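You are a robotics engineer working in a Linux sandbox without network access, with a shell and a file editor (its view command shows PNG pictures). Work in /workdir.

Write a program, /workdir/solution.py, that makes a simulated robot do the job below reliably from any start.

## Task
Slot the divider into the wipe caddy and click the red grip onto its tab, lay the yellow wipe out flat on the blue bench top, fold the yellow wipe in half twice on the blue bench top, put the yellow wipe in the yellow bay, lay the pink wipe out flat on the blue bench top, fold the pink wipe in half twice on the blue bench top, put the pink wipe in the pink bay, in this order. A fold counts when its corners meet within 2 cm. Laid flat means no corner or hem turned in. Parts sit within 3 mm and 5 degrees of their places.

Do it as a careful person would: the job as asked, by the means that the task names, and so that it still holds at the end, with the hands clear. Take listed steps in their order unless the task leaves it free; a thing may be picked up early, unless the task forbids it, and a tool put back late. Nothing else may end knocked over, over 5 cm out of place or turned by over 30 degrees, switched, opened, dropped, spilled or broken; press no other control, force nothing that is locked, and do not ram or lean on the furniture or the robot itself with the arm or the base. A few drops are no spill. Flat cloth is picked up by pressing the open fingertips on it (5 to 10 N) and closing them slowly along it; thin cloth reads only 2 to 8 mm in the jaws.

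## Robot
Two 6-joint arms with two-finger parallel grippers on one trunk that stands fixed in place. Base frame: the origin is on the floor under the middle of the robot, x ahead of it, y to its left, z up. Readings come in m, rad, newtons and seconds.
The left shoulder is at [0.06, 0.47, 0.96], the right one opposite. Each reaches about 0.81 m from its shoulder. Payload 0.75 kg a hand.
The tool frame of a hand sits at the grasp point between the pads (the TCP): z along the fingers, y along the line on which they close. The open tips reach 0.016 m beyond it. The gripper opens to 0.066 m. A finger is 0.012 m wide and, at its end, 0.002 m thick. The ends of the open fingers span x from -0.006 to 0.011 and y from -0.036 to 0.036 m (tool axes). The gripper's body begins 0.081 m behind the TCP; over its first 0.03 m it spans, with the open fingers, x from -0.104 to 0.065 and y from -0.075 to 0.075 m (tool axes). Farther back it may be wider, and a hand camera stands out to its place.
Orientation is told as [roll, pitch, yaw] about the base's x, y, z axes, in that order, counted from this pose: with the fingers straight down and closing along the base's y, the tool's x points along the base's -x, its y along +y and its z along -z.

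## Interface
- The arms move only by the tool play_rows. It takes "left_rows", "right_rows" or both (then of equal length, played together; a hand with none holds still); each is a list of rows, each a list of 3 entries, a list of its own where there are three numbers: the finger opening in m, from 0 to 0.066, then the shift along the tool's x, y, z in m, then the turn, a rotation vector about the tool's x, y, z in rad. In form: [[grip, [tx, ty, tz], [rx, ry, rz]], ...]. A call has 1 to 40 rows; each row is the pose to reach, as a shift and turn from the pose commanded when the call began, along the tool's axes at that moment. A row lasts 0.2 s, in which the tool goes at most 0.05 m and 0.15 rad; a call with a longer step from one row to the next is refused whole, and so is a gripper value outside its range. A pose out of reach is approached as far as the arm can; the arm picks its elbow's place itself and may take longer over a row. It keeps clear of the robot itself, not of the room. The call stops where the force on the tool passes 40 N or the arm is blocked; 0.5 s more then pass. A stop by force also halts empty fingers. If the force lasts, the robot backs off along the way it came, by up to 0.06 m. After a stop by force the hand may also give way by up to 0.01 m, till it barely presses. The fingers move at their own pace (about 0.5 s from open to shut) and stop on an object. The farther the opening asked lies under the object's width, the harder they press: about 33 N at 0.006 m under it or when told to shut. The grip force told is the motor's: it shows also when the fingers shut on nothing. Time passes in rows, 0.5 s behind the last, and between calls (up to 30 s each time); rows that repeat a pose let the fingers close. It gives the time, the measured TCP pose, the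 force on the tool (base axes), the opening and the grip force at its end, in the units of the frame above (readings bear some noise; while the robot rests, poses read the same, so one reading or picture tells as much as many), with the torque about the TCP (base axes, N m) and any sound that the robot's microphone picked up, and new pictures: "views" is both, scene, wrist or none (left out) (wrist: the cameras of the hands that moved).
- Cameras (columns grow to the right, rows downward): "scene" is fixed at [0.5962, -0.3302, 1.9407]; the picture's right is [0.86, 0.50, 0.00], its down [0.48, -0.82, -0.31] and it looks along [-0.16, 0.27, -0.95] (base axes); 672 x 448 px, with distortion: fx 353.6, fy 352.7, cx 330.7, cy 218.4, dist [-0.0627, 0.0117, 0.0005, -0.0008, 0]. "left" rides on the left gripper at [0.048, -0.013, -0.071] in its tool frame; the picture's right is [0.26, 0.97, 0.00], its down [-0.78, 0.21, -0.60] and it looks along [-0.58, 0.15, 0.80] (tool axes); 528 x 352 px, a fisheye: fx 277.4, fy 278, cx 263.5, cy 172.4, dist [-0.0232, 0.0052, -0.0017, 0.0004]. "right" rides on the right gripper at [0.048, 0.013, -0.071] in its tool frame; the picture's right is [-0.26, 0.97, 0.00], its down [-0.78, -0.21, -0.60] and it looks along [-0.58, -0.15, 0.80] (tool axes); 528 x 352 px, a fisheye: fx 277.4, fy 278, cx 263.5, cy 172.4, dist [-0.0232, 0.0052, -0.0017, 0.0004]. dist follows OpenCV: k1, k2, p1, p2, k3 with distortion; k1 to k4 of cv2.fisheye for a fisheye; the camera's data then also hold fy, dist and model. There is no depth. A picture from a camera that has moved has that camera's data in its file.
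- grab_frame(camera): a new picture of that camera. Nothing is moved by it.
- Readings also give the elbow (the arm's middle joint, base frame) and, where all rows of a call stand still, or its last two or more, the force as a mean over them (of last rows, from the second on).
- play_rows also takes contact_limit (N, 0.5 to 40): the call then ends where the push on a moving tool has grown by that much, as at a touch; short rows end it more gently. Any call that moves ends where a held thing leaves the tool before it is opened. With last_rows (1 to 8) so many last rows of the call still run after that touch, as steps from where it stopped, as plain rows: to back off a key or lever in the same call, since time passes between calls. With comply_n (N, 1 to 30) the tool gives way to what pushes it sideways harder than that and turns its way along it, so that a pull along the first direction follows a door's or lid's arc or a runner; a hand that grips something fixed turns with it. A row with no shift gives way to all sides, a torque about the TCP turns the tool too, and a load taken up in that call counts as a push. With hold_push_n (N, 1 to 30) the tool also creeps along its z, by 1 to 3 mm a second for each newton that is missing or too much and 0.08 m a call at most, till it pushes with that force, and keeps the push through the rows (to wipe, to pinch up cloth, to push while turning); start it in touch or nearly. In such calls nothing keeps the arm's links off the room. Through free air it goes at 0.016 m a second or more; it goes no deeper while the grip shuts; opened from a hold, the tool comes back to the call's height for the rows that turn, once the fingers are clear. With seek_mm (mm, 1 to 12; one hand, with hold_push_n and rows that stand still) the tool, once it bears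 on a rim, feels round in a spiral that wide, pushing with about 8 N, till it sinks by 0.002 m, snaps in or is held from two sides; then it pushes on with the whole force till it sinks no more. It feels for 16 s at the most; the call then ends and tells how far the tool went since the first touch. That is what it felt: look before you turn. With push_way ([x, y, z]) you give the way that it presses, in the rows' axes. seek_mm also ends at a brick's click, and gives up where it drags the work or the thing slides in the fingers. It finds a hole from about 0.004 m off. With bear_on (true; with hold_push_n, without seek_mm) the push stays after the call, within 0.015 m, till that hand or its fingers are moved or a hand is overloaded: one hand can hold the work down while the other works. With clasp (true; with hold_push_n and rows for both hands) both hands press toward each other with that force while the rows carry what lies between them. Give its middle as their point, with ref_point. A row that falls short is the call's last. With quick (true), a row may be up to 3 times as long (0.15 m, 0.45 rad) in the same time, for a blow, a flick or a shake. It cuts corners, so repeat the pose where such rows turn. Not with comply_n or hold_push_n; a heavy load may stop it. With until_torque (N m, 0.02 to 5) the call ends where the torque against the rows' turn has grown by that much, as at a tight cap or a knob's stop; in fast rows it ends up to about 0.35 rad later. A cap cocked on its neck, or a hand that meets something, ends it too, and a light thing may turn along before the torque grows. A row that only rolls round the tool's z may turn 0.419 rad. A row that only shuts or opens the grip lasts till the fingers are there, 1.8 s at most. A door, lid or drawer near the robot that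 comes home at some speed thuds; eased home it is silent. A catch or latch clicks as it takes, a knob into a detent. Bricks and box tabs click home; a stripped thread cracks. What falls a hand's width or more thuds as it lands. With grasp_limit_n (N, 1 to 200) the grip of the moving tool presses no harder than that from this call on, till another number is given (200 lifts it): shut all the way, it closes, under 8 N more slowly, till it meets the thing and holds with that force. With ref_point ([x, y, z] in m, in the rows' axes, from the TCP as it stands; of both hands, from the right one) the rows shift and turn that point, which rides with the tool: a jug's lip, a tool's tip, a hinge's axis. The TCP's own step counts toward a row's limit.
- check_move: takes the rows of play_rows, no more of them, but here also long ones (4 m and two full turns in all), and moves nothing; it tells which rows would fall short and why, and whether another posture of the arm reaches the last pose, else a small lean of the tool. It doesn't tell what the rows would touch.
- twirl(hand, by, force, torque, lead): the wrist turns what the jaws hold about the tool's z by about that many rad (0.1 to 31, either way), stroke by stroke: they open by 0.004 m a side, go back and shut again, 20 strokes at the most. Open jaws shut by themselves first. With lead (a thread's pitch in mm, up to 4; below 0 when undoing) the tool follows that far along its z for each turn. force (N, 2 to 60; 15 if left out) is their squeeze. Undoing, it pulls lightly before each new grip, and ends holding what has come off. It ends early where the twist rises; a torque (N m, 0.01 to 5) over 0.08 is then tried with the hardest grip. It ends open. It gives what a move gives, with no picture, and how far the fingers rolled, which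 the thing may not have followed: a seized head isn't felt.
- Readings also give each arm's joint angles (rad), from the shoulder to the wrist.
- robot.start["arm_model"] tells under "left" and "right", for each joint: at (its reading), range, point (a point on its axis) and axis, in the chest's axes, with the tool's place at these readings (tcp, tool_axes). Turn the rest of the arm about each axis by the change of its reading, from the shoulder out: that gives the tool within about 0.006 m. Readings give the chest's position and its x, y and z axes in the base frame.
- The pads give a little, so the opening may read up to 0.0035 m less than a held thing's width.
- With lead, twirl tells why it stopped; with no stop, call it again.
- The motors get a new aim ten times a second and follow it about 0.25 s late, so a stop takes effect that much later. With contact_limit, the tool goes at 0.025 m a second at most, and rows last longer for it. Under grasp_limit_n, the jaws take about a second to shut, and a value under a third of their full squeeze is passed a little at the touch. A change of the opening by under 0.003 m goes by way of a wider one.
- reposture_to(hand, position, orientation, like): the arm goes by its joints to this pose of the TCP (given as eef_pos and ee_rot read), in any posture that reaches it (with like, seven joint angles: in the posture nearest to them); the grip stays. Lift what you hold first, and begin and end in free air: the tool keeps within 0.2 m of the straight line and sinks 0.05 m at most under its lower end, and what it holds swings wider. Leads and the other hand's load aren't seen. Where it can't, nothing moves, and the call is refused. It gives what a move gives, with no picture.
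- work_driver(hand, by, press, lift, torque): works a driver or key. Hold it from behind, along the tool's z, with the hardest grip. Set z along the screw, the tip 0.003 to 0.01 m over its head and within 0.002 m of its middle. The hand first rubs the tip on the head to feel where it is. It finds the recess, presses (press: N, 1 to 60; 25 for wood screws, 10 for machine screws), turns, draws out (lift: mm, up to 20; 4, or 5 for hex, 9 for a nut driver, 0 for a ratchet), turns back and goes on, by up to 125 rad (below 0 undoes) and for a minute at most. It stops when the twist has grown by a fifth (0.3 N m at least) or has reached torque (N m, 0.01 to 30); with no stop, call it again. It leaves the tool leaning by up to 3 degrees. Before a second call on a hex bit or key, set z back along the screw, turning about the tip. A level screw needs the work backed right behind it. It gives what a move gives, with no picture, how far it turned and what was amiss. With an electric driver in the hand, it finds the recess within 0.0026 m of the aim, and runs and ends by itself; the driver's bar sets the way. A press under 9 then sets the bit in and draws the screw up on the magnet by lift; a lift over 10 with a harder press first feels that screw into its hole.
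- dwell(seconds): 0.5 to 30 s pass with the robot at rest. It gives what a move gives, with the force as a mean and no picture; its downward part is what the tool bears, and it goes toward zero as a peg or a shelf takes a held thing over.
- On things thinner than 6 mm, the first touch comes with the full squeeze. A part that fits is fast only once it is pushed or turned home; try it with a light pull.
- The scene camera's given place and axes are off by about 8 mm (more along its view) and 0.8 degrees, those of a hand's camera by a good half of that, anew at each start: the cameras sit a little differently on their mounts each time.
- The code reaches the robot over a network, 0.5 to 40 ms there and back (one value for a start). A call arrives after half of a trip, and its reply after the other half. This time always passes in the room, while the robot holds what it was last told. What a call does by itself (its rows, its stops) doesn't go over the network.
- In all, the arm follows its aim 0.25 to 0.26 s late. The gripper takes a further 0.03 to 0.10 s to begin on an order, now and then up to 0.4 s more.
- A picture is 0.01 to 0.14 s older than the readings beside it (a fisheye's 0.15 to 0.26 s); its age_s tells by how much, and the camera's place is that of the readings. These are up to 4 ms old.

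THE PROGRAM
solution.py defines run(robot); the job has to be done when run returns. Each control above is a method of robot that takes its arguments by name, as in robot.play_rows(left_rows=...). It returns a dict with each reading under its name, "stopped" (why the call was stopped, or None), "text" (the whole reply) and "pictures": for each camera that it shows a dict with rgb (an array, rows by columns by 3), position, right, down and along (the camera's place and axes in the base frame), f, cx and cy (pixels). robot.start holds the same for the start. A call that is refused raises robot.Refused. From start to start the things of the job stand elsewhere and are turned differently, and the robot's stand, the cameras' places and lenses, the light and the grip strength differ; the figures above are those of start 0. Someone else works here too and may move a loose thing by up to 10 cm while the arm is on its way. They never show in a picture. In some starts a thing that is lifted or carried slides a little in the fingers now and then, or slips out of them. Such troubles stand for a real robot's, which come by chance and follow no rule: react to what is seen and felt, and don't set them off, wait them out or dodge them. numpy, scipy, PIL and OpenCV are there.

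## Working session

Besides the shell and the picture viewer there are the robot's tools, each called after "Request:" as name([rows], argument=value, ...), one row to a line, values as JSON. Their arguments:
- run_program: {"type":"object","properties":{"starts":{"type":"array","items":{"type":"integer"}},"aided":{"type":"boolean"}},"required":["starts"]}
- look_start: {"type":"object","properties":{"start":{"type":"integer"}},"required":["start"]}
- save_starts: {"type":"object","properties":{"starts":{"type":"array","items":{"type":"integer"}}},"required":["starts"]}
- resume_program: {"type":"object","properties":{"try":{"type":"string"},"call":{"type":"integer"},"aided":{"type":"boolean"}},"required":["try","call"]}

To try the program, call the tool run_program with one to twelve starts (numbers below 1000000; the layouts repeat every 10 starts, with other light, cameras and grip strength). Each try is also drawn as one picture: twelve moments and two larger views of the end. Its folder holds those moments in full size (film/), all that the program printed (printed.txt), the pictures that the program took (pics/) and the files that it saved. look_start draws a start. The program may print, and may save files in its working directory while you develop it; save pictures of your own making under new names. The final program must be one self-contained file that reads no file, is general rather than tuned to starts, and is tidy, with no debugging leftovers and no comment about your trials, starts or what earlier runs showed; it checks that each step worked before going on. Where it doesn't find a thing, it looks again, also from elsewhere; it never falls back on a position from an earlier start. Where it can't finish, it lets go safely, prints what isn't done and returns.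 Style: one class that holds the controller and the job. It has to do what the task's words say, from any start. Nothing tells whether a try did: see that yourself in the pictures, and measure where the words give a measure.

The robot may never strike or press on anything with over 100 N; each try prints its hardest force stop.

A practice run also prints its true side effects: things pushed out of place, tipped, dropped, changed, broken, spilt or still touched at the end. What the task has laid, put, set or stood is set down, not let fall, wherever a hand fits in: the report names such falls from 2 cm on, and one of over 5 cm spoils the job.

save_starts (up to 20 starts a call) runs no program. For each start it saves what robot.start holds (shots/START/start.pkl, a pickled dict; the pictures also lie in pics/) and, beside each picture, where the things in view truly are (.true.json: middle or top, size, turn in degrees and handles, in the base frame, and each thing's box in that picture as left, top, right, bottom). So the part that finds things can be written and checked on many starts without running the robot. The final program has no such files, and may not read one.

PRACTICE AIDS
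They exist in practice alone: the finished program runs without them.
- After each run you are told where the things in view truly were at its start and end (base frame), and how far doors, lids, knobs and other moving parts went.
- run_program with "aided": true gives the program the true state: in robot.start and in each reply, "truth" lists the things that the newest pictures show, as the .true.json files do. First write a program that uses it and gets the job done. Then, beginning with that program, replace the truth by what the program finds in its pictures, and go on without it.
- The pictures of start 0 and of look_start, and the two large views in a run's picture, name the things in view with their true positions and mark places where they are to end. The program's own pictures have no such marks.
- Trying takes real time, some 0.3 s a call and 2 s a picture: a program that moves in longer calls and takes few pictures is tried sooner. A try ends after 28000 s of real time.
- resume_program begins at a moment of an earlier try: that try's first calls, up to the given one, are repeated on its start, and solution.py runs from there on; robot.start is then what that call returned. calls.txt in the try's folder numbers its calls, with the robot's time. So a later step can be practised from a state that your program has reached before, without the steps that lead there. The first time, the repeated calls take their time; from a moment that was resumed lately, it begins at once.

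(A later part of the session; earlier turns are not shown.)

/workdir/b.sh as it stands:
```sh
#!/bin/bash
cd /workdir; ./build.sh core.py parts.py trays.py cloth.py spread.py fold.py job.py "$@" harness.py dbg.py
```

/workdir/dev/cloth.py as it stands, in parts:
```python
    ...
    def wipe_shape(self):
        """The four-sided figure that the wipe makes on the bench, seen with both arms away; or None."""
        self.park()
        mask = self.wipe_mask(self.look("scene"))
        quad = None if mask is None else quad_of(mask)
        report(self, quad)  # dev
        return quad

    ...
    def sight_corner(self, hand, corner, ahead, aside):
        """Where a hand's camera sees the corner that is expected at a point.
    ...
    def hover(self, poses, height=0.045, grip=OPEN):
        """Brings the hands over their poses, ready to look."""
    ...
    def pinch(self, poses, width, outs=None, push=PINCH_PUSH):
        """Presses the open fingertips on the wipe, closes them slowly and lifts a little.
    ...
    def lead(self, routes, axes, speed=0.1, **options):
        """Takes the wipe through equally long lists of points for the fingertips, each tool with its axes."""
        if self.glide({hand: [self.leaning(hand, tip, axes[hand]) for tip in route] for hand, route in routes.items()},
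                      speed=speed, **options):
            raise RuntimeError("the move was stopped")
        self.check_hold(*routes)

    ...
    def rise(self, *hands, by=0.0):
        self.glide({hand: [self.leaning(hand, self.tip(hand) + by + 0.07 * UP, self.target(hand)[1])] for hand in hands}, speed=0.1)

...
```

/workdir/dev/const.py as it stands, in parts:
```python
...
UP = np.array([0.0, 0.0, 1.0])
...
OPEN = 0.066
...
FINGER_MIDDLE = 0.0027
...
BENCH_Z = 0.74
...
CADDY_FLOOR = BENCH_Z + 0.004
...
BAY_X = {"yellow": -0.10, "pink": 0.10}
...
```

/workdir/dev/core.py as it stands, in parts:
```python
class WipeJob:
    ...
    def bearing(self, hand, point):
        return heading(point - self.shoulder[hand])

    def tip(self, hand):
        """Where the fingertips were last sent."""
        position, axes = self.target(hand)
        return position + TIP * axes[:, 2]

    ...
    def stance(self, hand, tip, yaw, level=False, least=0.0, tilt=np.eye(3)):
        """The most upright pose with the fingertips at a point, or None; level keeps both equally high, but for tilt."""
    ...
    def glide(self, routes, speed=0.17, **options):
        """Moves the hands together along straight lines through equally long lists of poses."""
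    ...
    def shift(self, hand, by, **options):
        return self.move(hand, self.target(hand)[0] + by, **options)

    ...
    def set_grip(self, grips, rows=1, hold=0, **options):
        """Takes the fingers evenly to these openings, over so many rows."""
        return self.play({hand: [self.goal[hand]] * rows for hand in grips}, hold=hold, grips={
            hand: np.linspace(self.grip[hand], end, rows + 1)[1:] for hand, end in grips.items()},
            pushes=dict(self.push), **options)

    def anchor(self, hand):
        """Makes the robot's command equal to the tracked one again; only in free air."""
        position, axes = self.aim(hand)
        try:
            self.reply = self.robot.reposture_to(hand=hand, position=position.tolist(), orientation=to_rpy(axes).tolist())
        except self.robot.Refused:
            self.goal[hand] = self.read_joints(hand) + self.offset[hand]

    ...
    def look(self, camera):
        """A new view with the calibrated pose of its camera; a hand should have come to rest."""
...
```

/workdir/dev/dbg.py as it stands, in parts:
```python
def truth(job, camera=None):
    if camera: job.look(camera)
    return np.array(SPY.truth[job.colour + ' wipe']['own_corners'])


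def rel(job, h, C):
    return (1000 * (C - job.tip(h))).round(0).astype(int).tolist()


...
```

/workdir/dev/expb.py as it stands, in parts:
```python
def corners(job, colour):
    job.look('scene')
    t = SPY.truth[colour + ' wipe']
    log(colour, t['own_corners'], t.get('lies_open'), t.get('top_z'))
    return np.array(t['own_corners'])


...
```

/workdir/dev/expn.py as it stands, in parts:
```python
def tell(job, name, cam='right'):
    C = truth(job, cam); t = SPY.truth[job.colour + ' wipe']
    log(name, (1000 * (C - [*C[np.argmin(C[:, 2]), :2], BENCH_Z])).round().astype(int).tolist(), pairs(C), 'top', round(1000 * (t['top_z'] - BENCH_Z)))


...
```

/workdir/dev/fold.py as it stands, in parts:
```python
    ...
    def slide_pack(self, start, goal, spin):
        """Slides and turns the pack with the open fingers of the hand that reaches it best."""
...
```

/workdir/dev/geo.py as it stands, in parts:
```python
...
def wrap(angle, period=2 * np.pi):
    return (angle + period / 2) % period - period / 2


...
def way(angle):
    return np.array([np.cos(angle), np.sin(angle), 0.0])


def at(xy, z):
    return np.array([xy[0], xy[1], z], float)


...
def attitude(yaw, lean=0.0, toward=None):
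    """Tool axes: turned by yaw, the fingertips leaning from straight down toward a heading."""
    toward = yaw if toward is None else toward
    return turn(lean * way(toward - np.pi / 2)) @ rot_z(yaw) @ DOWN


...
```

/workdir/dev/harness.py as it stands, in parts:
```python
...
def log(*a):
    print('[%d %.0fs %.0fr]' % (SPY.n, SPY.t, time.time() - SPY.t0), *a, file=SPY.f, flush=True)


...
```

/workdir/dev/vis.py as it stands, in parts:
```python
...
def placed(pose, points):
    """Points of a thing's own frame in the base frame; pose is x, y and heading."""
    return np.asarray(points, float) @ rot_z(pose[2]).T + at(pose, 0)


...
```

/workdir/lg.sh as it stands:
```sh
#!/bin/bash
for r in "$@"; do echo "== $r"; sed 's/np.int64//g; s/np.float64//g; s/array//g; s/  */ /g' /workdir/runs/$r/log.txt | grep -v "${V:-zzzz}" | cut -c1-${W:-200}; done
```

```bash
cd /workdir; cat >> dev/expn.py <<'EOF'


def corner_toward(q, toward):
    k = int(np.argmax(np.cos(np.array(q.outs) - toward)))
    return q.corners[k], q.outs[k]


def squeeze3(self, corner, out, depth, width=OPEN, push=5.0):
    def pose_at(corner):
        pose = self.stance('right', at(corner, BENCH_Z) - depth * way(out), out + np.pi * (np.cos(out - self.bearing('right', corner)) < 0.3), True)
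        return pose[0] - FINGER_MIDDLE * pose[1][:, 0], pose[1]
    self.hover({'right': pose_at(corner)}, 0.035)
    seen = self.sight_corner('right', corner, way(out - np.pi / 4), way(out + np.pi / 4))
    pose = pose_at(seen)
    self.pinch({'right': pose}, width, push=push)
    log('held', rel(self, 'right', truth(self, 'right')))
    return pose


def lay3(self, colour, out, final, depth, route=((0.19, 0.25), (0.205, 0.2), (0.185, 0.165), (0.10, 0.10), (0.03, 0.04), (0.0, 0.016))):
    yaw = self.yaw('right')
    self.lead({'right': [self.tip('right') + 0.03 * UP, at(self.tip('right') - 0.08 * way(out), BENCH_Z + 0.16), at(self.tip('right') - 0.12 * way(out), BENCH_Z + 0.26)]},
              {'right': attitude(yaw)}, hold=2)
    log('hang', rel(self, 'right', truth(self, 'right')))
    end = placed(self.caddy, [BAY_X[colour], 0, BENCH_Z]) + (0.1025 - depth) * way(final)
    axes = attitude(yaw + wrap(final - out))
    pts = [end - s * way(final) + z * UP for s, z in route]
    self.lead({'right': [at(pts[0], BENCH_Z + 0.28)]}, {'right': axes}, speed=0.12, hold=3)
    self.look('scene')
    self.lead({'right': pts[:4]}, {'right': axes}, speed=0.08, hold=1)
    self.look('scene')
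    self.lead({'right': pts[4:]}, {'right': axes}, speed=0.08, hold=1)
    log('down', rel(self, 'right', truth(self, 'right')))
    self.set_grip({'right': 0.03}, rows=3, hold=2)
    self.rise('right', by=0.01 * way(final))
    self.anchor('right'); tell(self, 'let go')
    return end


def pat(self, hand, point, push=6.0, floor=BENCH_Z):
    pose = self.stance(hand, at(point, floor + 0.004), self.bearing(hand, point))
    self.hover({hand: pose}, 0.05, 0.0)
    self.glide({hand: [(pose[0] + 0.02 * UP, pose[1])]}, speed=0.08)
    self.glide({hand: [pose]}, speed=0.05, pushes={hand: push}, hold=2)
    self.shift(hand, 0.06 * UP, speed=0.1, hold=2); tell(self, 'patted', hand)
EOF
cat > cmd.txt <<'EOF'
q = job.wipe_shape(); c, out = corner_toward(q, -np.pi / 4)
job.slide_pack(at(q.corners.mean(0), BENCH_Z), np.array([0.42, 0.03, BENCH_Z]), wrap(-1.9 - out))
q = job.wipe_shape(); c, out = corner_toward(q, -1.9)
squeeze3(job, c, out, 0.02)
end = lay3(job, 'pink', out, -0.75 * np.pi, 0.02)
q = job.wipe_shape()
pat(job, 'right', end + 0.004 * way(-0.75 * np.pi), floor=CADDY_FLOOR)
q = job.wipe_shape()
EOF
./b.sh expn.py
```

```text
(no output)
```

Request:
resume_program(try="091_start2", call=268, aided=true)

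```text
start 2: the program ran to its end; ended at 559 s after 42 calls; force stops 0; side effects: wp pink tub was pushed out of place; picture: runs/095_start2/film.png
truly, at the start (base frame, m): divider middle [0.445, -0.375, 0.779], turned -23.0 degrees; red grip middle [0.424, -0.472, 0.751], turned 1.0 degrees; yellow wipe middle [0.394, 0.458, 0.766], its own corners [[0.377, 0.579, 0.747], [0.38, 0.465, 0.745], [0.498, 0.38, 0.771], [0.34, 0.498, 0.751]], 19% lying open; blue bench top top [0.56, 0.1, 0.74], turned -90.0 degrees; yellow bay top [0.405, -0.2, 0.744], turned -90.0 degrees; pink wipe middle [0.617, 0.46, 0.758], its own corners [[0.64, 0.537, 0.741], [0.575, 0.464, 0.741], [0.584, 0.322, 0.744], [0.732, 0.508, 0.741]], 32% lying open; pink bay top [0.605, -0.2, 0.744], turned -90.0 degrees; white wash tray middle [0.399, 0.481, 0.752], turned -102.0 degrees; black wash tray middle [0.465, 0.099, 0.752], turned -10.0 degrees; wipe caddy middle [0.505, -0.2, 0.76], turned -90.0 degrees
truly, at the end (base frame, m): divider middle [0.506, -0.199, 0.777], turned 90.0 degrees; red grip middle [0.506, -0.199, 0.807], turned 91.0 degrees; yellow wipe middle [0.6, -0.2, 0.75], its own corners [[0.531, -0.271, 0.746], [0.551, -0.272, 0.751], [0.538, -0.269, 0.753], [0.539, -0.278, 0.746]], 25% lying open; blue bench top top [0.56, 0.1, 0.74], turned -90.0 degrees; yellow bay top [0.405, -0.2, 0.744], turned -90.0 degrees; pink wipe middle [0.617, 0.46, 0.758], its own corners [[0.64, 0.537, 0.741], [0.575, 0.464, 0.741], [0.584, 0.322, 0.744], [0.732, 0.508, 0.741]], 32% lying open; pink bay top [0.605, -0.2, 0.744], turned -90.0 degrees; white wash tray middle [0.4, 0.481, 0.752], turned -102.0 degrees; divider rest middle [0.444, -0.375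, 0.752], turned -22.0 degrees
```

```bash
cd /workdir; R=$(ls runs | tail -1); V='CHECK\|trays' W=220 ./lg.sh $R; ls runs/$R/dbg; cat dev/multi.py; cat dev/tops.py
```

```text
== 095_start2
[0 478s 0r] resumed ['/workdir/runs/091_start2/ck_250.pkl', '268'] ((0.4883), '/workdir/runs/084_start1/ck_238.pkl')
[272 484s 10r] STATE yellow [[594, -52, 2], [592, -40, 10], [588, -46, 13], [591, -54, 1]] open 0.27 top 14 sides [4, 15, 8, 15] xy 14 3d 17
[272 484s 10r] QUAD ([[458, -95], [598, -53], [554, 92], [416, 48]], 'sides', [147, 151, 144, 149], 'gaps', [3, 4, 9, 3], 'bends', [1, 2, 1, 1])
[277 497s 54r] slid {'left': ([ 4.6, 3.6, -3.5])}
[280 504s 68r] STATE yellow [[391, -73, 2], [402, -69, 10], [396, -65, 13], [389, -71, 1]] open 0.27 top 14 sides [3, 14, 8, 15] xy 13 3d 16
[280 504s 68r] QUAD ([[396, -73], [526, -3], [457, 125], [327, 58]], 'sides', [148, 145, 146, 148], 'gaps', [2, 7, 4, 3], 'bends', [3, 1, 1, 1])
[283 511s 82r] corner right 1 1 truth (0, [-5, 1, 2])
[284 512s 85r] down {'right': ([-2.5, -0.3, 0.5], (0.0))}
[287 522s 188r] pinched [0.0034]
[288 522s 190r] held [[-14, -18, -4], [-10, -14, 5], [-12, -9, 12], [-13, -20, -5]]
[290 526s 215r] hang [[-8, -16, -10], [-7, -16, 0], [-11, -14, 9], [-6, -18, -12]]
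[296 537s 284r] down [[-18, -11, -3], [-14, -10, 6], [-12, -4, 18], [-17, -14, -11]]
[300 542s 305r] let go [[-6, 6, 9], [11, 7, 20], [-2, 12, 27], [0, 0, 6]] xy 17 3d 24 top 36
[302 546s 313r] STATE yellow [[532, -272, 9], [549, -271, 20], [536, -266, 27], [538, -278, 6]] open 0.24 top 36 sides [9, 20, 16, 24] xy 17 3d 24
[302 546s 313r] QUAD ([[544, -268], [674, -265], [678, -122], [526, -136]], 'sides', [129, 143, 153, 133], 'gaps', [6, 2, 6, 5], 'bends', [2, 1, 1, 2])
[308 555s 339r] patted [[0, 0, 6], [20, -1, 11], [7, 2, 13], [8, -7, 6]] xy 20 3d 21 top 31
[310 559s 348r] STATE yellow [[531, -271, 6], [551, -272, 11], [538, -269, 13], [539, -278, 6]] open 0.25 top 31 sides [11, 21, 13, 11] xy 20 3d 21
[310 559s 348r] QUAD ([[544, -271], [678, -263], [678, -122], [526, -135]], 'sides', [135, 141, 152, 137], 'gaps', [2, 2, 6, 5], 'bends', [3, 1, 2, 2])
272_scene.pkl
280_scene.pkl
283_right.pkl
288_right.pkl
290_right.pkl
292_scene.pkl
294_scene.pkl
296_right.pkl
300_right.pkl
302_scene.pkl
308_right.pkl
310_scene.pkl
import sys; sys.path.insert(0,'/workdir/dev')
from show import *
# multi.py cols scale cam first[-last] runs... ; rows = runs
cols,scale,cam=int(sys.argv[1]),float(sys.argv[2]),sys.argv[3]
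a,b=(sys.argv[4].split('-')+['99999'])[:2]
ims=[]
for run in sys.argv[5:]:
    for f in sorted(glob.glob('/workdir/runs/%s/dbg/*.pkl'%run),key=lambda f:int(f.split('/')[-1].split('_')[0])):
        n,c=f.split('/')[-1][:-4].split('_',1)
        if c not in cam.split(',') or not int(a)<=int(n)<=int(b): continue
        v=D(f); im=bgr(v).copy()
        if os.environ.get('T'):
            for col in os.environ['T'].split(','):
                t=v.d['truth'].get(col+' wipe')
                for k,p in enumerate(t['own_corners']): cv2.circle(im,tuple(np.int32(project(v,np.array(p))).tolist()),6,[(0,0,255),(0,255,0),(255,0,0),(255,255,255)][k],1)
        if os.environ.get('C'):
            x0,x1,y0,y1=map(int,os.environ['C'].split(',')); im=im[y0:y1,x0:x1].copy()
        if os.environ.get('F'): im=im[::-1,::-1].copy()
        text(im,run.split('start')[1]+':'+n); ims.append(im)
mont(ims,cols,'/workdir/v/m.png',scale)
import sys; sys.path.insert(0,'/workdir/dev')
from show import *
# tops.py cols scale first[-last] colour runs...
cols,scale=int(sys.argv[1]),float(sys.argv[2]); a,b=map(int,(sys.argv[3].split('-')+['99999'])[:2]); ims=[]
for run in sys.argv[5:]:
    num=lambda f:int(f.split('/')[-1].split('_')[0])
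    for f in sorted(glob.glob('/workdir/runs/%s/dbg/*scene.pkl'%run),key=num):
        if not a<=num(f)<=b: continue
        v=D(f); w=v.d['caddy'][1]+0.1; y0,y1=map(float,os.environ.get('Y','-0.05,0.47').split(','))
        im=top(v,x=(0.2,0.72),y=(w+y0,w+y1),px=0.002)
        for col in sys.argv[4].split(','):
          t=v.d['truth'].get(col+' wipe')
          for k,p in enumerate(t['own_corners'] if t else []):
            q=on_plane(v,project(v,np.array(p)),0.74)
            cv2.circle(im,(int((w+y1-q[1])/0.002),int((0.72-q[0])/0.002)),4,[(0,0,255),(0,255,0),(255,0,0),(255,255,255)][k],1)
        text(im,run.split('start')[1]+':%d'%num(f)); ims.append(im)
    if os.environ.get('ROW'):
        while len(ims)%cols: ims.append(np.zeros_like(ims[0]))
ims=[cv2.resize(i,ims[0].shape[1::-1]) for i in ims]
mont(ims,cols,'/workdir/v/m.png',scale)
```

```bash
cd /workdir; T=yellow python3 dev/multi.py 3 0.8 right,scene 283 095_start2
```

```text
(no output)
```

View /workdir/v/m.png

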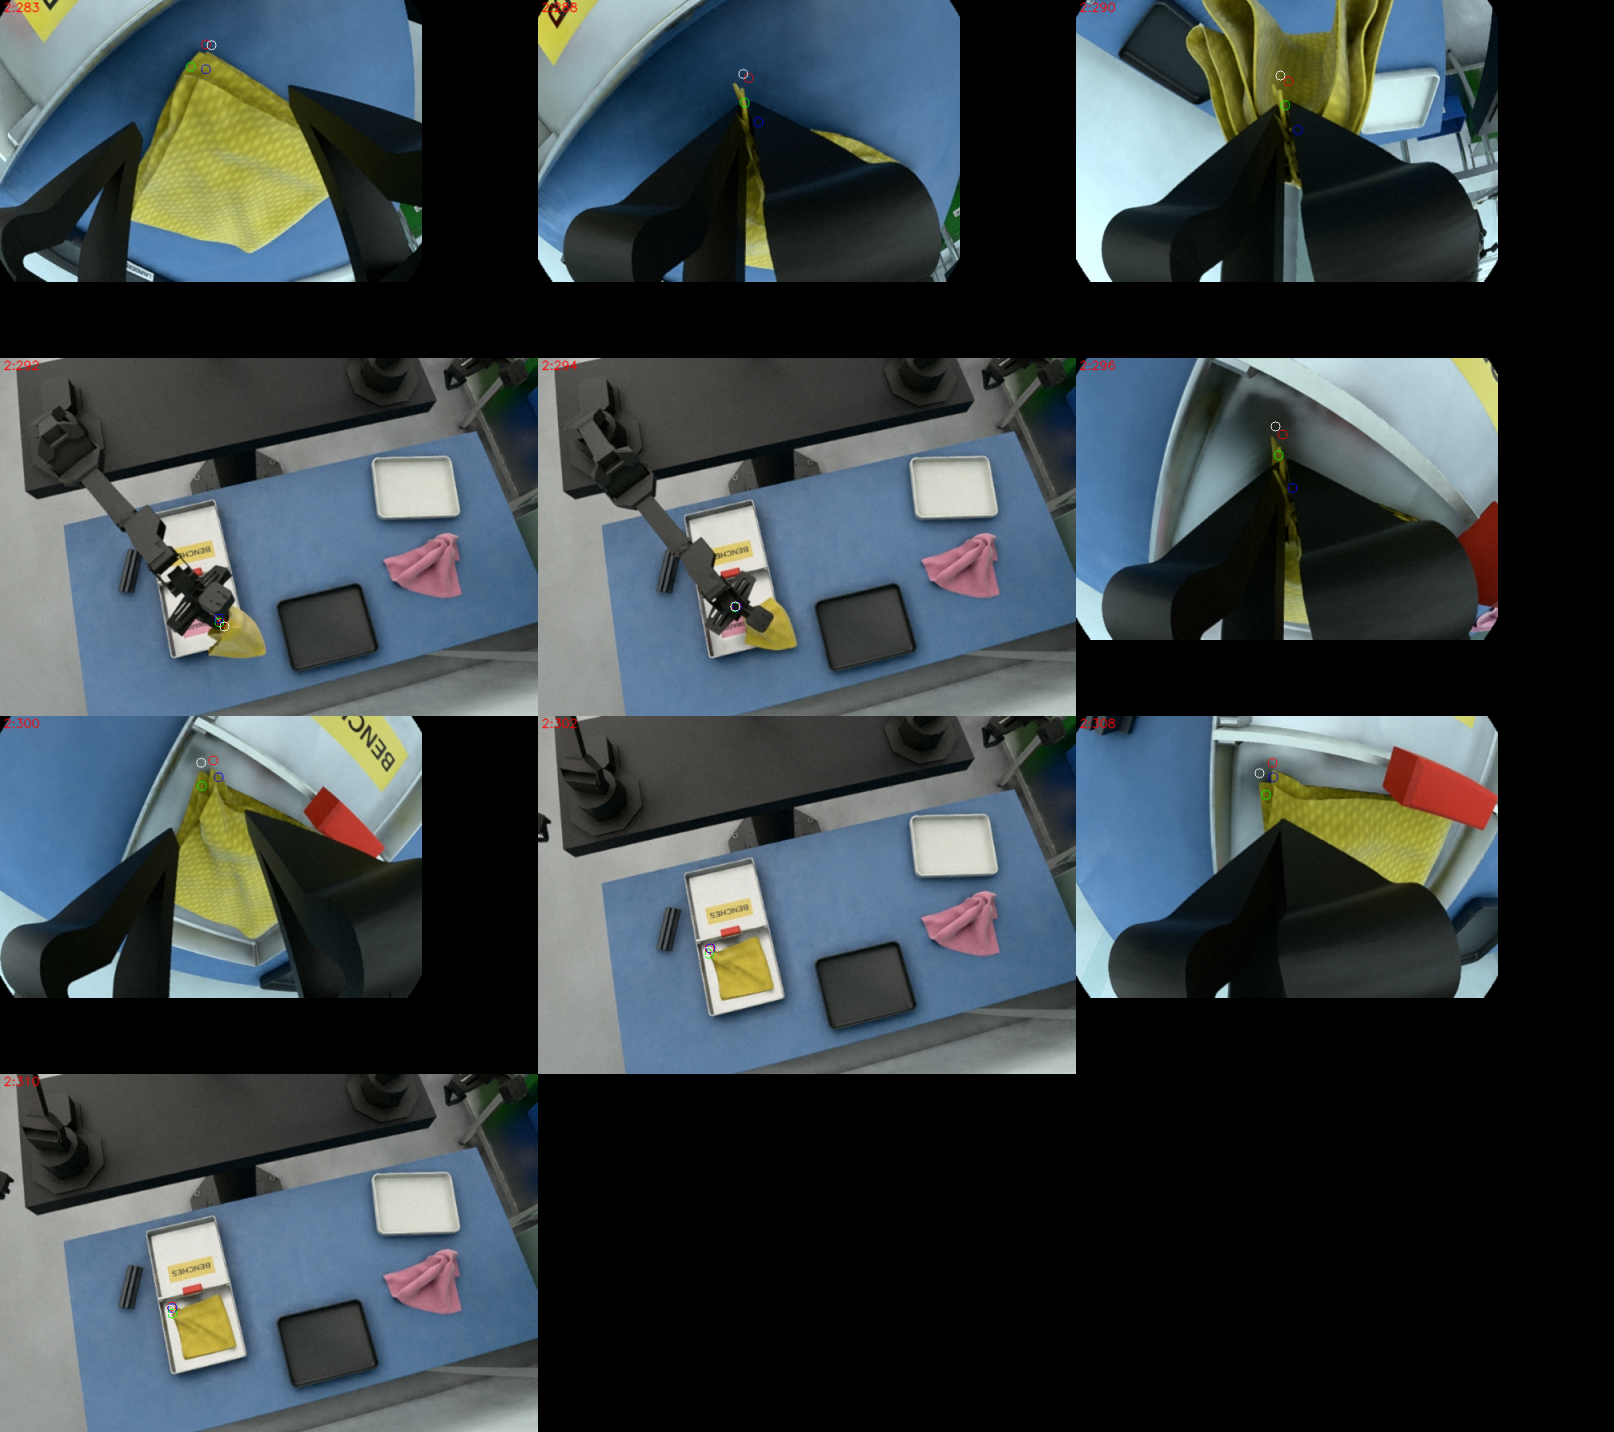

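```bash
cd /workdir; cat > cmd.txt <<'EOF'
q = job.wipe_shape(); c, out = corner_toward(q, 0.75 * np.pi)
job.slide_pack(at(q.corners.mean(0), BENCH_Z), np.array([0.46, 0.01, BENCH_Z]), wrap(3.3 - out))
q = job.wipe_shape(); c, out = corner_toward(q, 3.3)
squeeze3(job, c, out, 0.012, 0.046)
end = lay3(job, 'pink', out, -0.75 * np.pi, 0.012, route=((0.15, 0.26), (0.17, 0.22), (0.16, 0.18), (0.09, 0.11), (0.03, 0.04), (0.0, 0.016)))
q = job.wipe_shape()
EOF
./b.sh expn.py
```

```text
(no output)
```

Request:
resume_program(try="091_start2", call=268, aided=true)

```text
start 2: the program ran to its end; ended at 553 s after 34 calls; force stops 0; side effects: wp pink tub was pushed out of place; picture: runs/096_start2/film.png
truly, at the start (base frame, m): divider middle [0.445, -0.375, 0.779], turned -23.0 degrees; red grip middle [0.424, -0.472, 0.751], turned 1.0 degrees; yellow wipe middle [0.394, 0.458, 0.766], its own corners [[0.377, 0.579, 0.747], [0.38, 0.465, 0.745], [0.498, 0.38, 0.771], [0.34, 0.498, 0.751]], 19% lying open; blue bench top top [0.56, 0.1, 0.74], turned -90.0 degrees; yellow bay top [0.405, -0.2, 0.744], turned -90.0 degrees; pink wipe middle [0.617, 0.46, 0.758], its own corners [[0.64, 0.537, 0.741], [0.575, 0.464, 0.741], [0.584, 0.322, 0.744], [0.732, 0.508, 0.741]], 32% lying open; pink bay top [0.605, -0.2, 0.744], turned -90.0 degrees; white wash tray middle [0.399, 0.481, 0.752], turned -102.0 degrees; black wash tray middle [0.465, 0.099, 0.752], turned -10.0 degrees; wipe caddy middle [0.505, -0.2, 0.76], turned -90.0 degrees
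truly, at the end (base frame, m): divider middle [0.504, -0.2, 0.777], turned 90.0 degrees; red grip middle [0.503, -0.2, 0.807], turned 91.0 degrees; yellow wipe middle [0.603, -0.205, 0.753], its own corners [[0.662, -0.162, 0.747], [0.665, -0.13, 0.748], [0.665, -0.126, 0.75], [0.68, -0.179, 0.745]], 24% lying open; blue bench top top [0.56, 0.1, 0.74], turned -90.0 degrees; yellow bay top [0.405, -0.2, 0.744], turned -90.0 degrees; pink wipe middle [0.617, 0.46, 0.758], its own corners [[0.64, 0.537, 0.741], [0.575, 0.464, 0.741], [0.584, 0.322, 0.744], [0.732, 0.508, 0.741]], 32% lying open; pink bay top [0.605, -0.2, 0.744], turned -90.0 degrees; white wash tray middle [0.4, 0.481, 0.752], turned -102.0 degrees; divider rest middle [0.444, -0.375, 0.752], turned -22.0 degrees
```

```bash
cd /workdir; R=$(ls runs | tail -1); V='CHECK\|trays' W=220 ./lg.sh $R; T=yellow python3 dev/multi.py 3 0.7 right,scene 283 $R
```

```text
== 096_start2
[0 478s 0r] resumed ['/workdir/runs/091_start2/ck_250.pkl', '268'] ((0.4883), '/workdir/runs/084_start1/ck_238.pkl')
[272 484s 13r] STATE yellow [[594, -52, 2], [592, -40, 10], [588, -46, 13], [591, -54, 1]] open 0.27 top 14 sides [4, 15, 8, 15] xy 14 3d 17
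[272 484s 13r] QUAD ([[457, -95], [598, -53], [554, 92], [416, 48]], 'sides', [147, 151, 144, 149], 'gaps', [3, 4, 9, 3], 'bends', [1, 2, 1, 1])
[277 496s 49r] slid {'right': ([ 7.1, -5.1, -0.1])}
[280 503s 67r] STATE yellow [[569, 19, 2], [561, 28, 10], [560, 21, 13], [568, 15, 1]] open 0.27 top 14 sides [4, 14, 8, 16] xy 15 3d 17
[280 503s 67r] QUAD ([[367, -6], [482, -99], [574, 18], [453, 110]], 'sides', [148, 148, 152, 145], 'gaps', [2, 2, 4, 10], 'bends', [1, 1, 2, 1])
[283 510s 81r] corner right 1 0 truth (2, [194, 27, 13])
[284 511s 83r] down {'right': ([-2.0, -2.3, 0.9], (0.0))}
[287 521s 131r] pinched [0.0023]
[288 521s 132r] held [[185, 24, -13], [177, 33, -5], [176, 26, -2], [185, 21, -14]]
[290 525s 155r] hang [[-7, 10, -179], [16, 15, -169], [30, 23, -159], [-4, -10, -190]]
[296 534s 205r] down [[117, 101, -9], [120, 133, -8], [121, 137, -7], [135, 83, -11]]
[300 548s 259r] let go [[-18, 17, 7], [-15, 49, 8], [-15, 53, 10], [0, 0, 5]] xy 55 3d 55 top 36
[302 553s 266r] STATE yellow [[662, -162, 7], [665, -130, 8], [665, -126, 10], [680, -179, 5]] open 0.24 top 36 sides [25, 32, 4, 55] xy 55 3d 55
[302 553s 266r] QUAD ([[532, -268], [682, -283], [674, -130], [529, -142]], 'sides', [151, 154, 145, 126], 'gaps', [11, 15, 8, 1], 'bends', [5, 4, 1, 4])
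```

View /workdir/v/m.png

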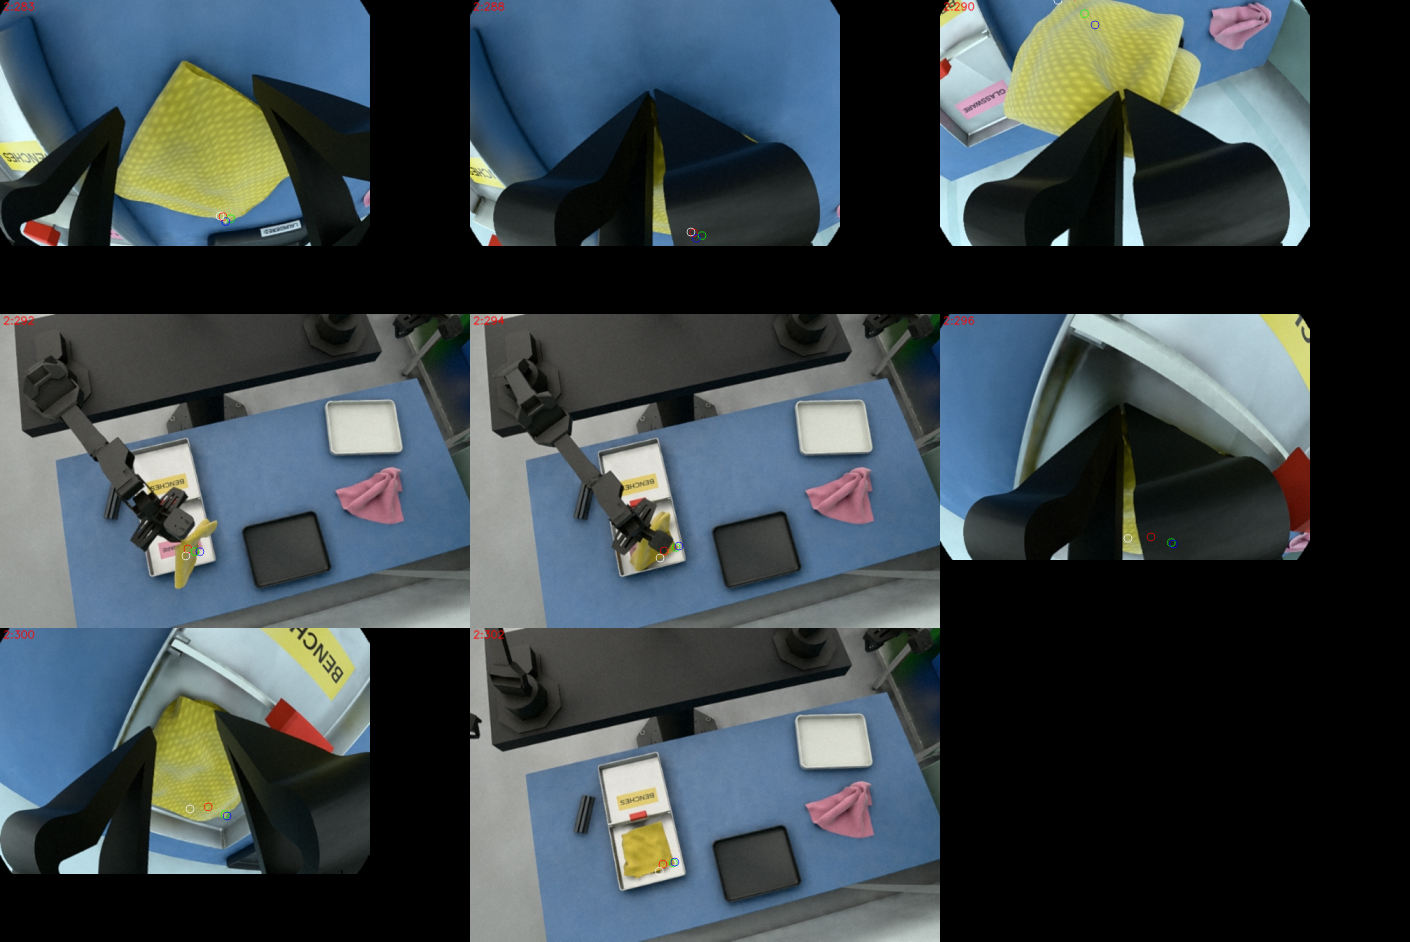

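```bash
cd /workdir; cat lg.sh; grep -h 'STEP\|TROUBLE\|steady\|home\|SCRATCH\|RELAY\|STATE\|pinched\|\] at \|held\|laid' runs/086_start2/log.txt | cut -c1-200; grep -v 'CHECK' runs/086_start0/log.txt | cut -c1-220 | head -50
```

```text
#!/bin/bash
for r in "$@"; do echo "== $r"; sed 's/np.int64//g; s/np.float64//g; s/array//g; s/  */ /g' /workdir/runs/$r/log.txt | grep -v "${V:-zzzz}" | cut -c1-${W:-200}; done
[25 58s 77r] steady True
[45 89s 125r] home -0.0002549517014214242
[68 125s 179r] home -0.00010747144082579041
[86 157s 233r] STATE yellow [[377, 579, 7], [380, 465, 5], [498, 380, 31], [340, 498, 11]] open 0.19 top 80 sides [89, 114, 148, 198] xy 233 3d 234
[86 157s 233r] STEP yellow lay_out
[86 157s 233r] SCRATCH
[93 168s 264r] STOP stopped in row 5 (left hand): the held thing left the tool; the commanded pose is now the measured one
[95 171s 288r] pinched [0.0017]
[109 212s 473r] pinched [0.0019]
[137 255s 712r] pinched [0.0021]
[151 284s 851r] STATE yellow [[549, 168, 4], [427, -35, 1], [266, -45, 3], [351, 220, 2]] open 0.58 top 25 sides [205, 237, 161, 278] xy 354 3d 354
[151 284s 851r] STEP yellow lay_out
[160 298s 892r] pinched [0.0017, 0.0019]
[170 309s 953r] RELAY
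[177 328s 1017r] STATE yellow [[288, 253, 1], [295, -34, 11], [586, -34, 1], [578, 254, 1]] open 0.99 top 11 sides [290, 287, 291, 288] xy 414 3d 414
[177 328s 1017r] STEP yellow fold_over
[186 342s 1048r] pinched [0.0021, 0.0021]
[195 350s 1086r] laid [[[2, 23, -3], [-3, -245, 21], [28, -262, -19], [16, 26, -19]], [[-3, 259, -3], [-8, -9, 21], [23, -26, -19], [11, 262, -19]]] [array([-1., -2.,  0.]), array([-2.,  1., -3.])]
[203 360s 1109r] STATE yellow [[496, 239, 9], [505, -37, 2], [504, -43, 1], [491, 246, 1]] open 0.5 top 16 sides [12, 276, 6, 289] xy 289 3d 289
[203 360s 1109r] STEP yellow turn_strip
[213 387s 1161r] STATE yellow [[596, -25, 8], [322, -40, 3], [316, -40, 1], [603, -19, 1]] open 0.5 top 14 sides [12, 274, 6, 288] xy 288 3d 288
[213 387s 1161r] STEP yellow fold_again
[223 412s 1217r] pinched [0.0023]
[227 418s 1247r] pinched [0.0029]
[228 418s 1248r] held [[263, 6, -6], [-11, -6, 4], [-13, -9, 3], [269, 12, -14]]
[230 420s 1262r] at 0.0021 [[204, 2, -116], [-9, -1, 6], [-13, -2, 6], [211, 8, -124]] room 0.022
[233 422s 1277r] at 0.0019 [[138, -3, -91], [-9, 2, 8], [-13, 2, 7], [143, 3, -99]] room 0.025
[235 424s 1288r] at 0.0019 [[91, -7, -51], [-9, 3, 9], [-13, 5, 8], [96, -1, -59]] room 0.034
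[237 426s 1298r] at 0.0019 [[64, -11, -16], [-12, 1, 4], [-16, 4, 3], [70, -6, -24]] room 0.045
[245 436s 1329r] STATE yellow [[536, -26, 8], [519, -30, 25], [503, -28, 34], [542, -21, 1]] open 0.27 top 34 sides [10, 24, 18, 52] xy 40 3d 52
[245 436s 1329r] STEP yellow turn_pack
[254 463s 1405r] STATE yellow [[482, 105, 7], [484, 88, 24], [481, 73, 34], [478, 110, 1]] open 0.26 top 34 sides [9, 24, 18, 50] xy 37 3d 50
[254 463s 1405r] STEP yellow stow
[260 476s 1444r] pinched [0.0038]
[269 490s 1516r] STATE yellow [[467, -121, 12], [464, -147, 22], [468, -156, 29], [466, -120, 5]] open 0.28 top 29 sides [7, 28, 12, 43] xy 36 3d 43
[270 490s 1517r] STATE pink [[640, 537, 1], [575, 464, 1], [584, 322, 4], [732, 508, 1]] open 0.32 top 66 sides [96, 98, 142, 238] xy 238 3d 238
[270 490s 1517r] STEP pink lay_out
[270 490s 1517r] TROUBLE the wipe is out of reach
[277 497s 1528r] STATE pink [[640, 537, 1], [575, 464, 1], [584, 322, 4], [732, 508, 1]] open 0.32 top 66 sides [96, 98, 142, 238] xy 238 3d 238
[277 497s 1528r] STEP pink lay_out
[277 497s 1528r] TROUBLE the wipe is out of reach
[284 503s 1539r] STATE pink [[640, 537, 1], [575, 464, 1], [584, 322, 4], [732, 508, 1]] open 0.32 top 66 sides [96, 98, 142, 238] xy 238 3d 238
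[284 503s 1539r] STEP pink lay_out
[284 503s 1539r] TROUBLE the wipe is out of reach
[291 509s 1551r] STATE pink [[640, 537, 1], [575, 464, 1], [584, 322, 4], [732, 508, 1]] open 0.32 top 66 sides [96, 98, 142, 238] xy 238 3d 238
[291 509s 1551r] STEP pink lay_out
[291 509s 1551r] SCRATCH
[299 527s 1627r] pinched [0.0034]
[316 576s 1826r] pinched [0.0021]
[330 614s 1997r] pinched [0.0019]
[353 653s 2213r] pinched [0.0019]
[367 682s 2352r] STATE pink [[296, -19, 1], [523, -71, 4], [585, 218, 1], [289, 238, 7]] open 0.89 top 26 sides [257, 233, 296, 297] xy 388 3d 388
[367 682s 2352r] STEP pink lay_out
[376 696s 2396r] pinched [0.0013, 0.0019]
[383 705s 2442r] RELAY
[390 724s 2516r] STATE pink [[589, -21, 21], [300, -38, 3], [285, 253, 9], [573, 269, 1]] open 0.99 top 21 sides [291, 290, 291, 289] xy 411 3d 411
[390 724s 2516r] STEP pink fold_over
[399 738s 2560r] pinched [0.0019, 0.0027]
[408 745s 2606r] laid [[[40, -262, -4], [2, -255, -3], [-3, 27, 10], [2, 28, -19]], [[25, -22, -4], [-13, -15, -3], [-18, 267, 10], [-13, 268, -19]]] [array([-2., -2., -1.]), array([-3.,  2., -1.])]
[416 756s 2634r] STATE pink [[510, -35, 3], [497, -25, 21], [475, 255, 6], [470, 256, 1]] open 0.51 top 21 sides [294, 24, 281, 7] xy 294 3d 294
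[416 756s 2634r] STEP pink turn_strip
[426 783s 2712r] STATE pink [[309, -42, 5], [319, -30, 21], [598, -25, 6], [600, -20, 1]] open 0.5 top 21 sides [292, 22, 279, 7] xy 292 3d 292
[426 783s 2712r] STEP pink fold_again
[436 808s 2800r] pinched [0.0027]
[440 814s 2834r] pinched [0.0019]
[441 814s 2835r] held [[-3, 0, 14], [-8, -1, 19], [266, 1, -9], [268, 6, -14]]
[443 816s 2852r] at 0.0029 [[-4, 4, 15], [-9, 5, 20], [198, -14, -119], [201, -9, -124]] room 0.021
[446 818s 2869r] at 0.0032 [[-6, 3, 17], [-8, 5, 23], [127, -22, -94], [130, -18, -99]] room 0.024
[448 820s 2882r] at 0.0034 [[-9, 2, 18], [-8, 3, 23], [80, -27, -54], [83, -23, -59]] room 0.032
[450 822s 2895r] at 0.0034 [[-12, 1, 16], [-10, -1, 22], [52, -30, -18], [55, -26, -24]] room 0.044
[458 833s 2933r] STATE pink [[521, -28, 5], [530, -25, 7], [523, -41, 6], [526, -37, 1]] open 0.26 top 20 sides [11, 10, 17, 7] xy 17 3d 17
[458 833s 2933r] STEP pink turn_pack
[473 870s 3055r] STATE pink [[626, 83, 17], [624, 96, 15], [628, 91, 3], [628, 91, 1]] open 0.24 top 36 sides [18, 13, 14, 2] xy 13 3d 18
[473 870s 3055r] STEP pink stow
[479 883s 3098r] pinched [0.0029]
[488 898s 3173r] STATE pink [[658, -141, 5], [637, -117, 14], [650, -122, 8], [649, -121, 5]] open 0.27 top 32 sides [22, 33, 15, 3] xy 32 3d 33
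[25 58s 76r] steady True
[26 58s 77r] fit_caddy 198 198 [-0.2  0.1 -3.7]
[29 64s 85r] sight_part [0.7 0.3 7. ] share 0.52 truth err (array([-2.2, -0.8]), np.float64(0.5))
[32 69s 91r] sight_part [-0.6 -0.5  1.2] share 0.57 truth err (array([-2.8, -1.3]), np.float64(0.5))
[35 74s 97r] taken 0.0029
[39 81s 110r] fit_caddy 106 98 [-0.7  0.4  3.2]
[40 81s 111r] above [0.451, -0.251, 0.83] 90.0 1 [0.796, 0.864] tool err [-3.6 -1.8 -5.4] 0.0029
[42 87s 120r] worked 0.0026
[45 90s 126r] home 0.017486674922228884
[49 93s 133r] fit_caddy 106 106 [ 0.1  1.9 -0.5]
[50 93s 134r] above [0.455, -0.249, 0.833] 90.0 11 [0.782, 0.883] tool err [-0.1 -0.4 -3.6] 0.0029
[52 99s 144r] worked -0.0012
[55 102s 149r] home 0.01773697867303725
[59 105s 154r] fit_caddy 106 104 [0.7 1.2 4.4]
[60 105s 155r] above [0.455, -0.248, 0.835] 89.0 11 [0.784, 0.886] tool err [-0.2  0.5 -1.3] 0.0029
[62 111s 163r] worked -0.0022
[65 114s 169r] home 0.017538728514317037
[69 117s 175r] fit_caddy 106 100 [0.5 1.5 4. ]
[70 117s 176r] above [0.455, -0.248, 0.834] 90.0 11 [0.784, 0.885] tool err [-0.2  1.2 -1.9] 0.0029
[72 123s 188r] worked -0.0013
[75 126s 193r] home 0.017816813851420754
[75 126s 193r] Traceback (most recent call last):
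  File "solution.py", line 1991, in run
    exec(open('/workdir/cmd.txt').read(), {**globals(), 'job': job, 'start': start})
    ~~~~^^^^^^^^^^^^^^^^^^^^^^^^^^^^^^^^^^^^^^^^^^^^^^^^^^^^^^^^^^^^^^^^^^^^^^^^^^^^
  File "<string>", line 1, in <module>
  File "solution.py", line 1170, in slot_divider
    raise RuntimeError("the divider does not go into its slots")
RuntimeError: the divider does not go into its slots
```

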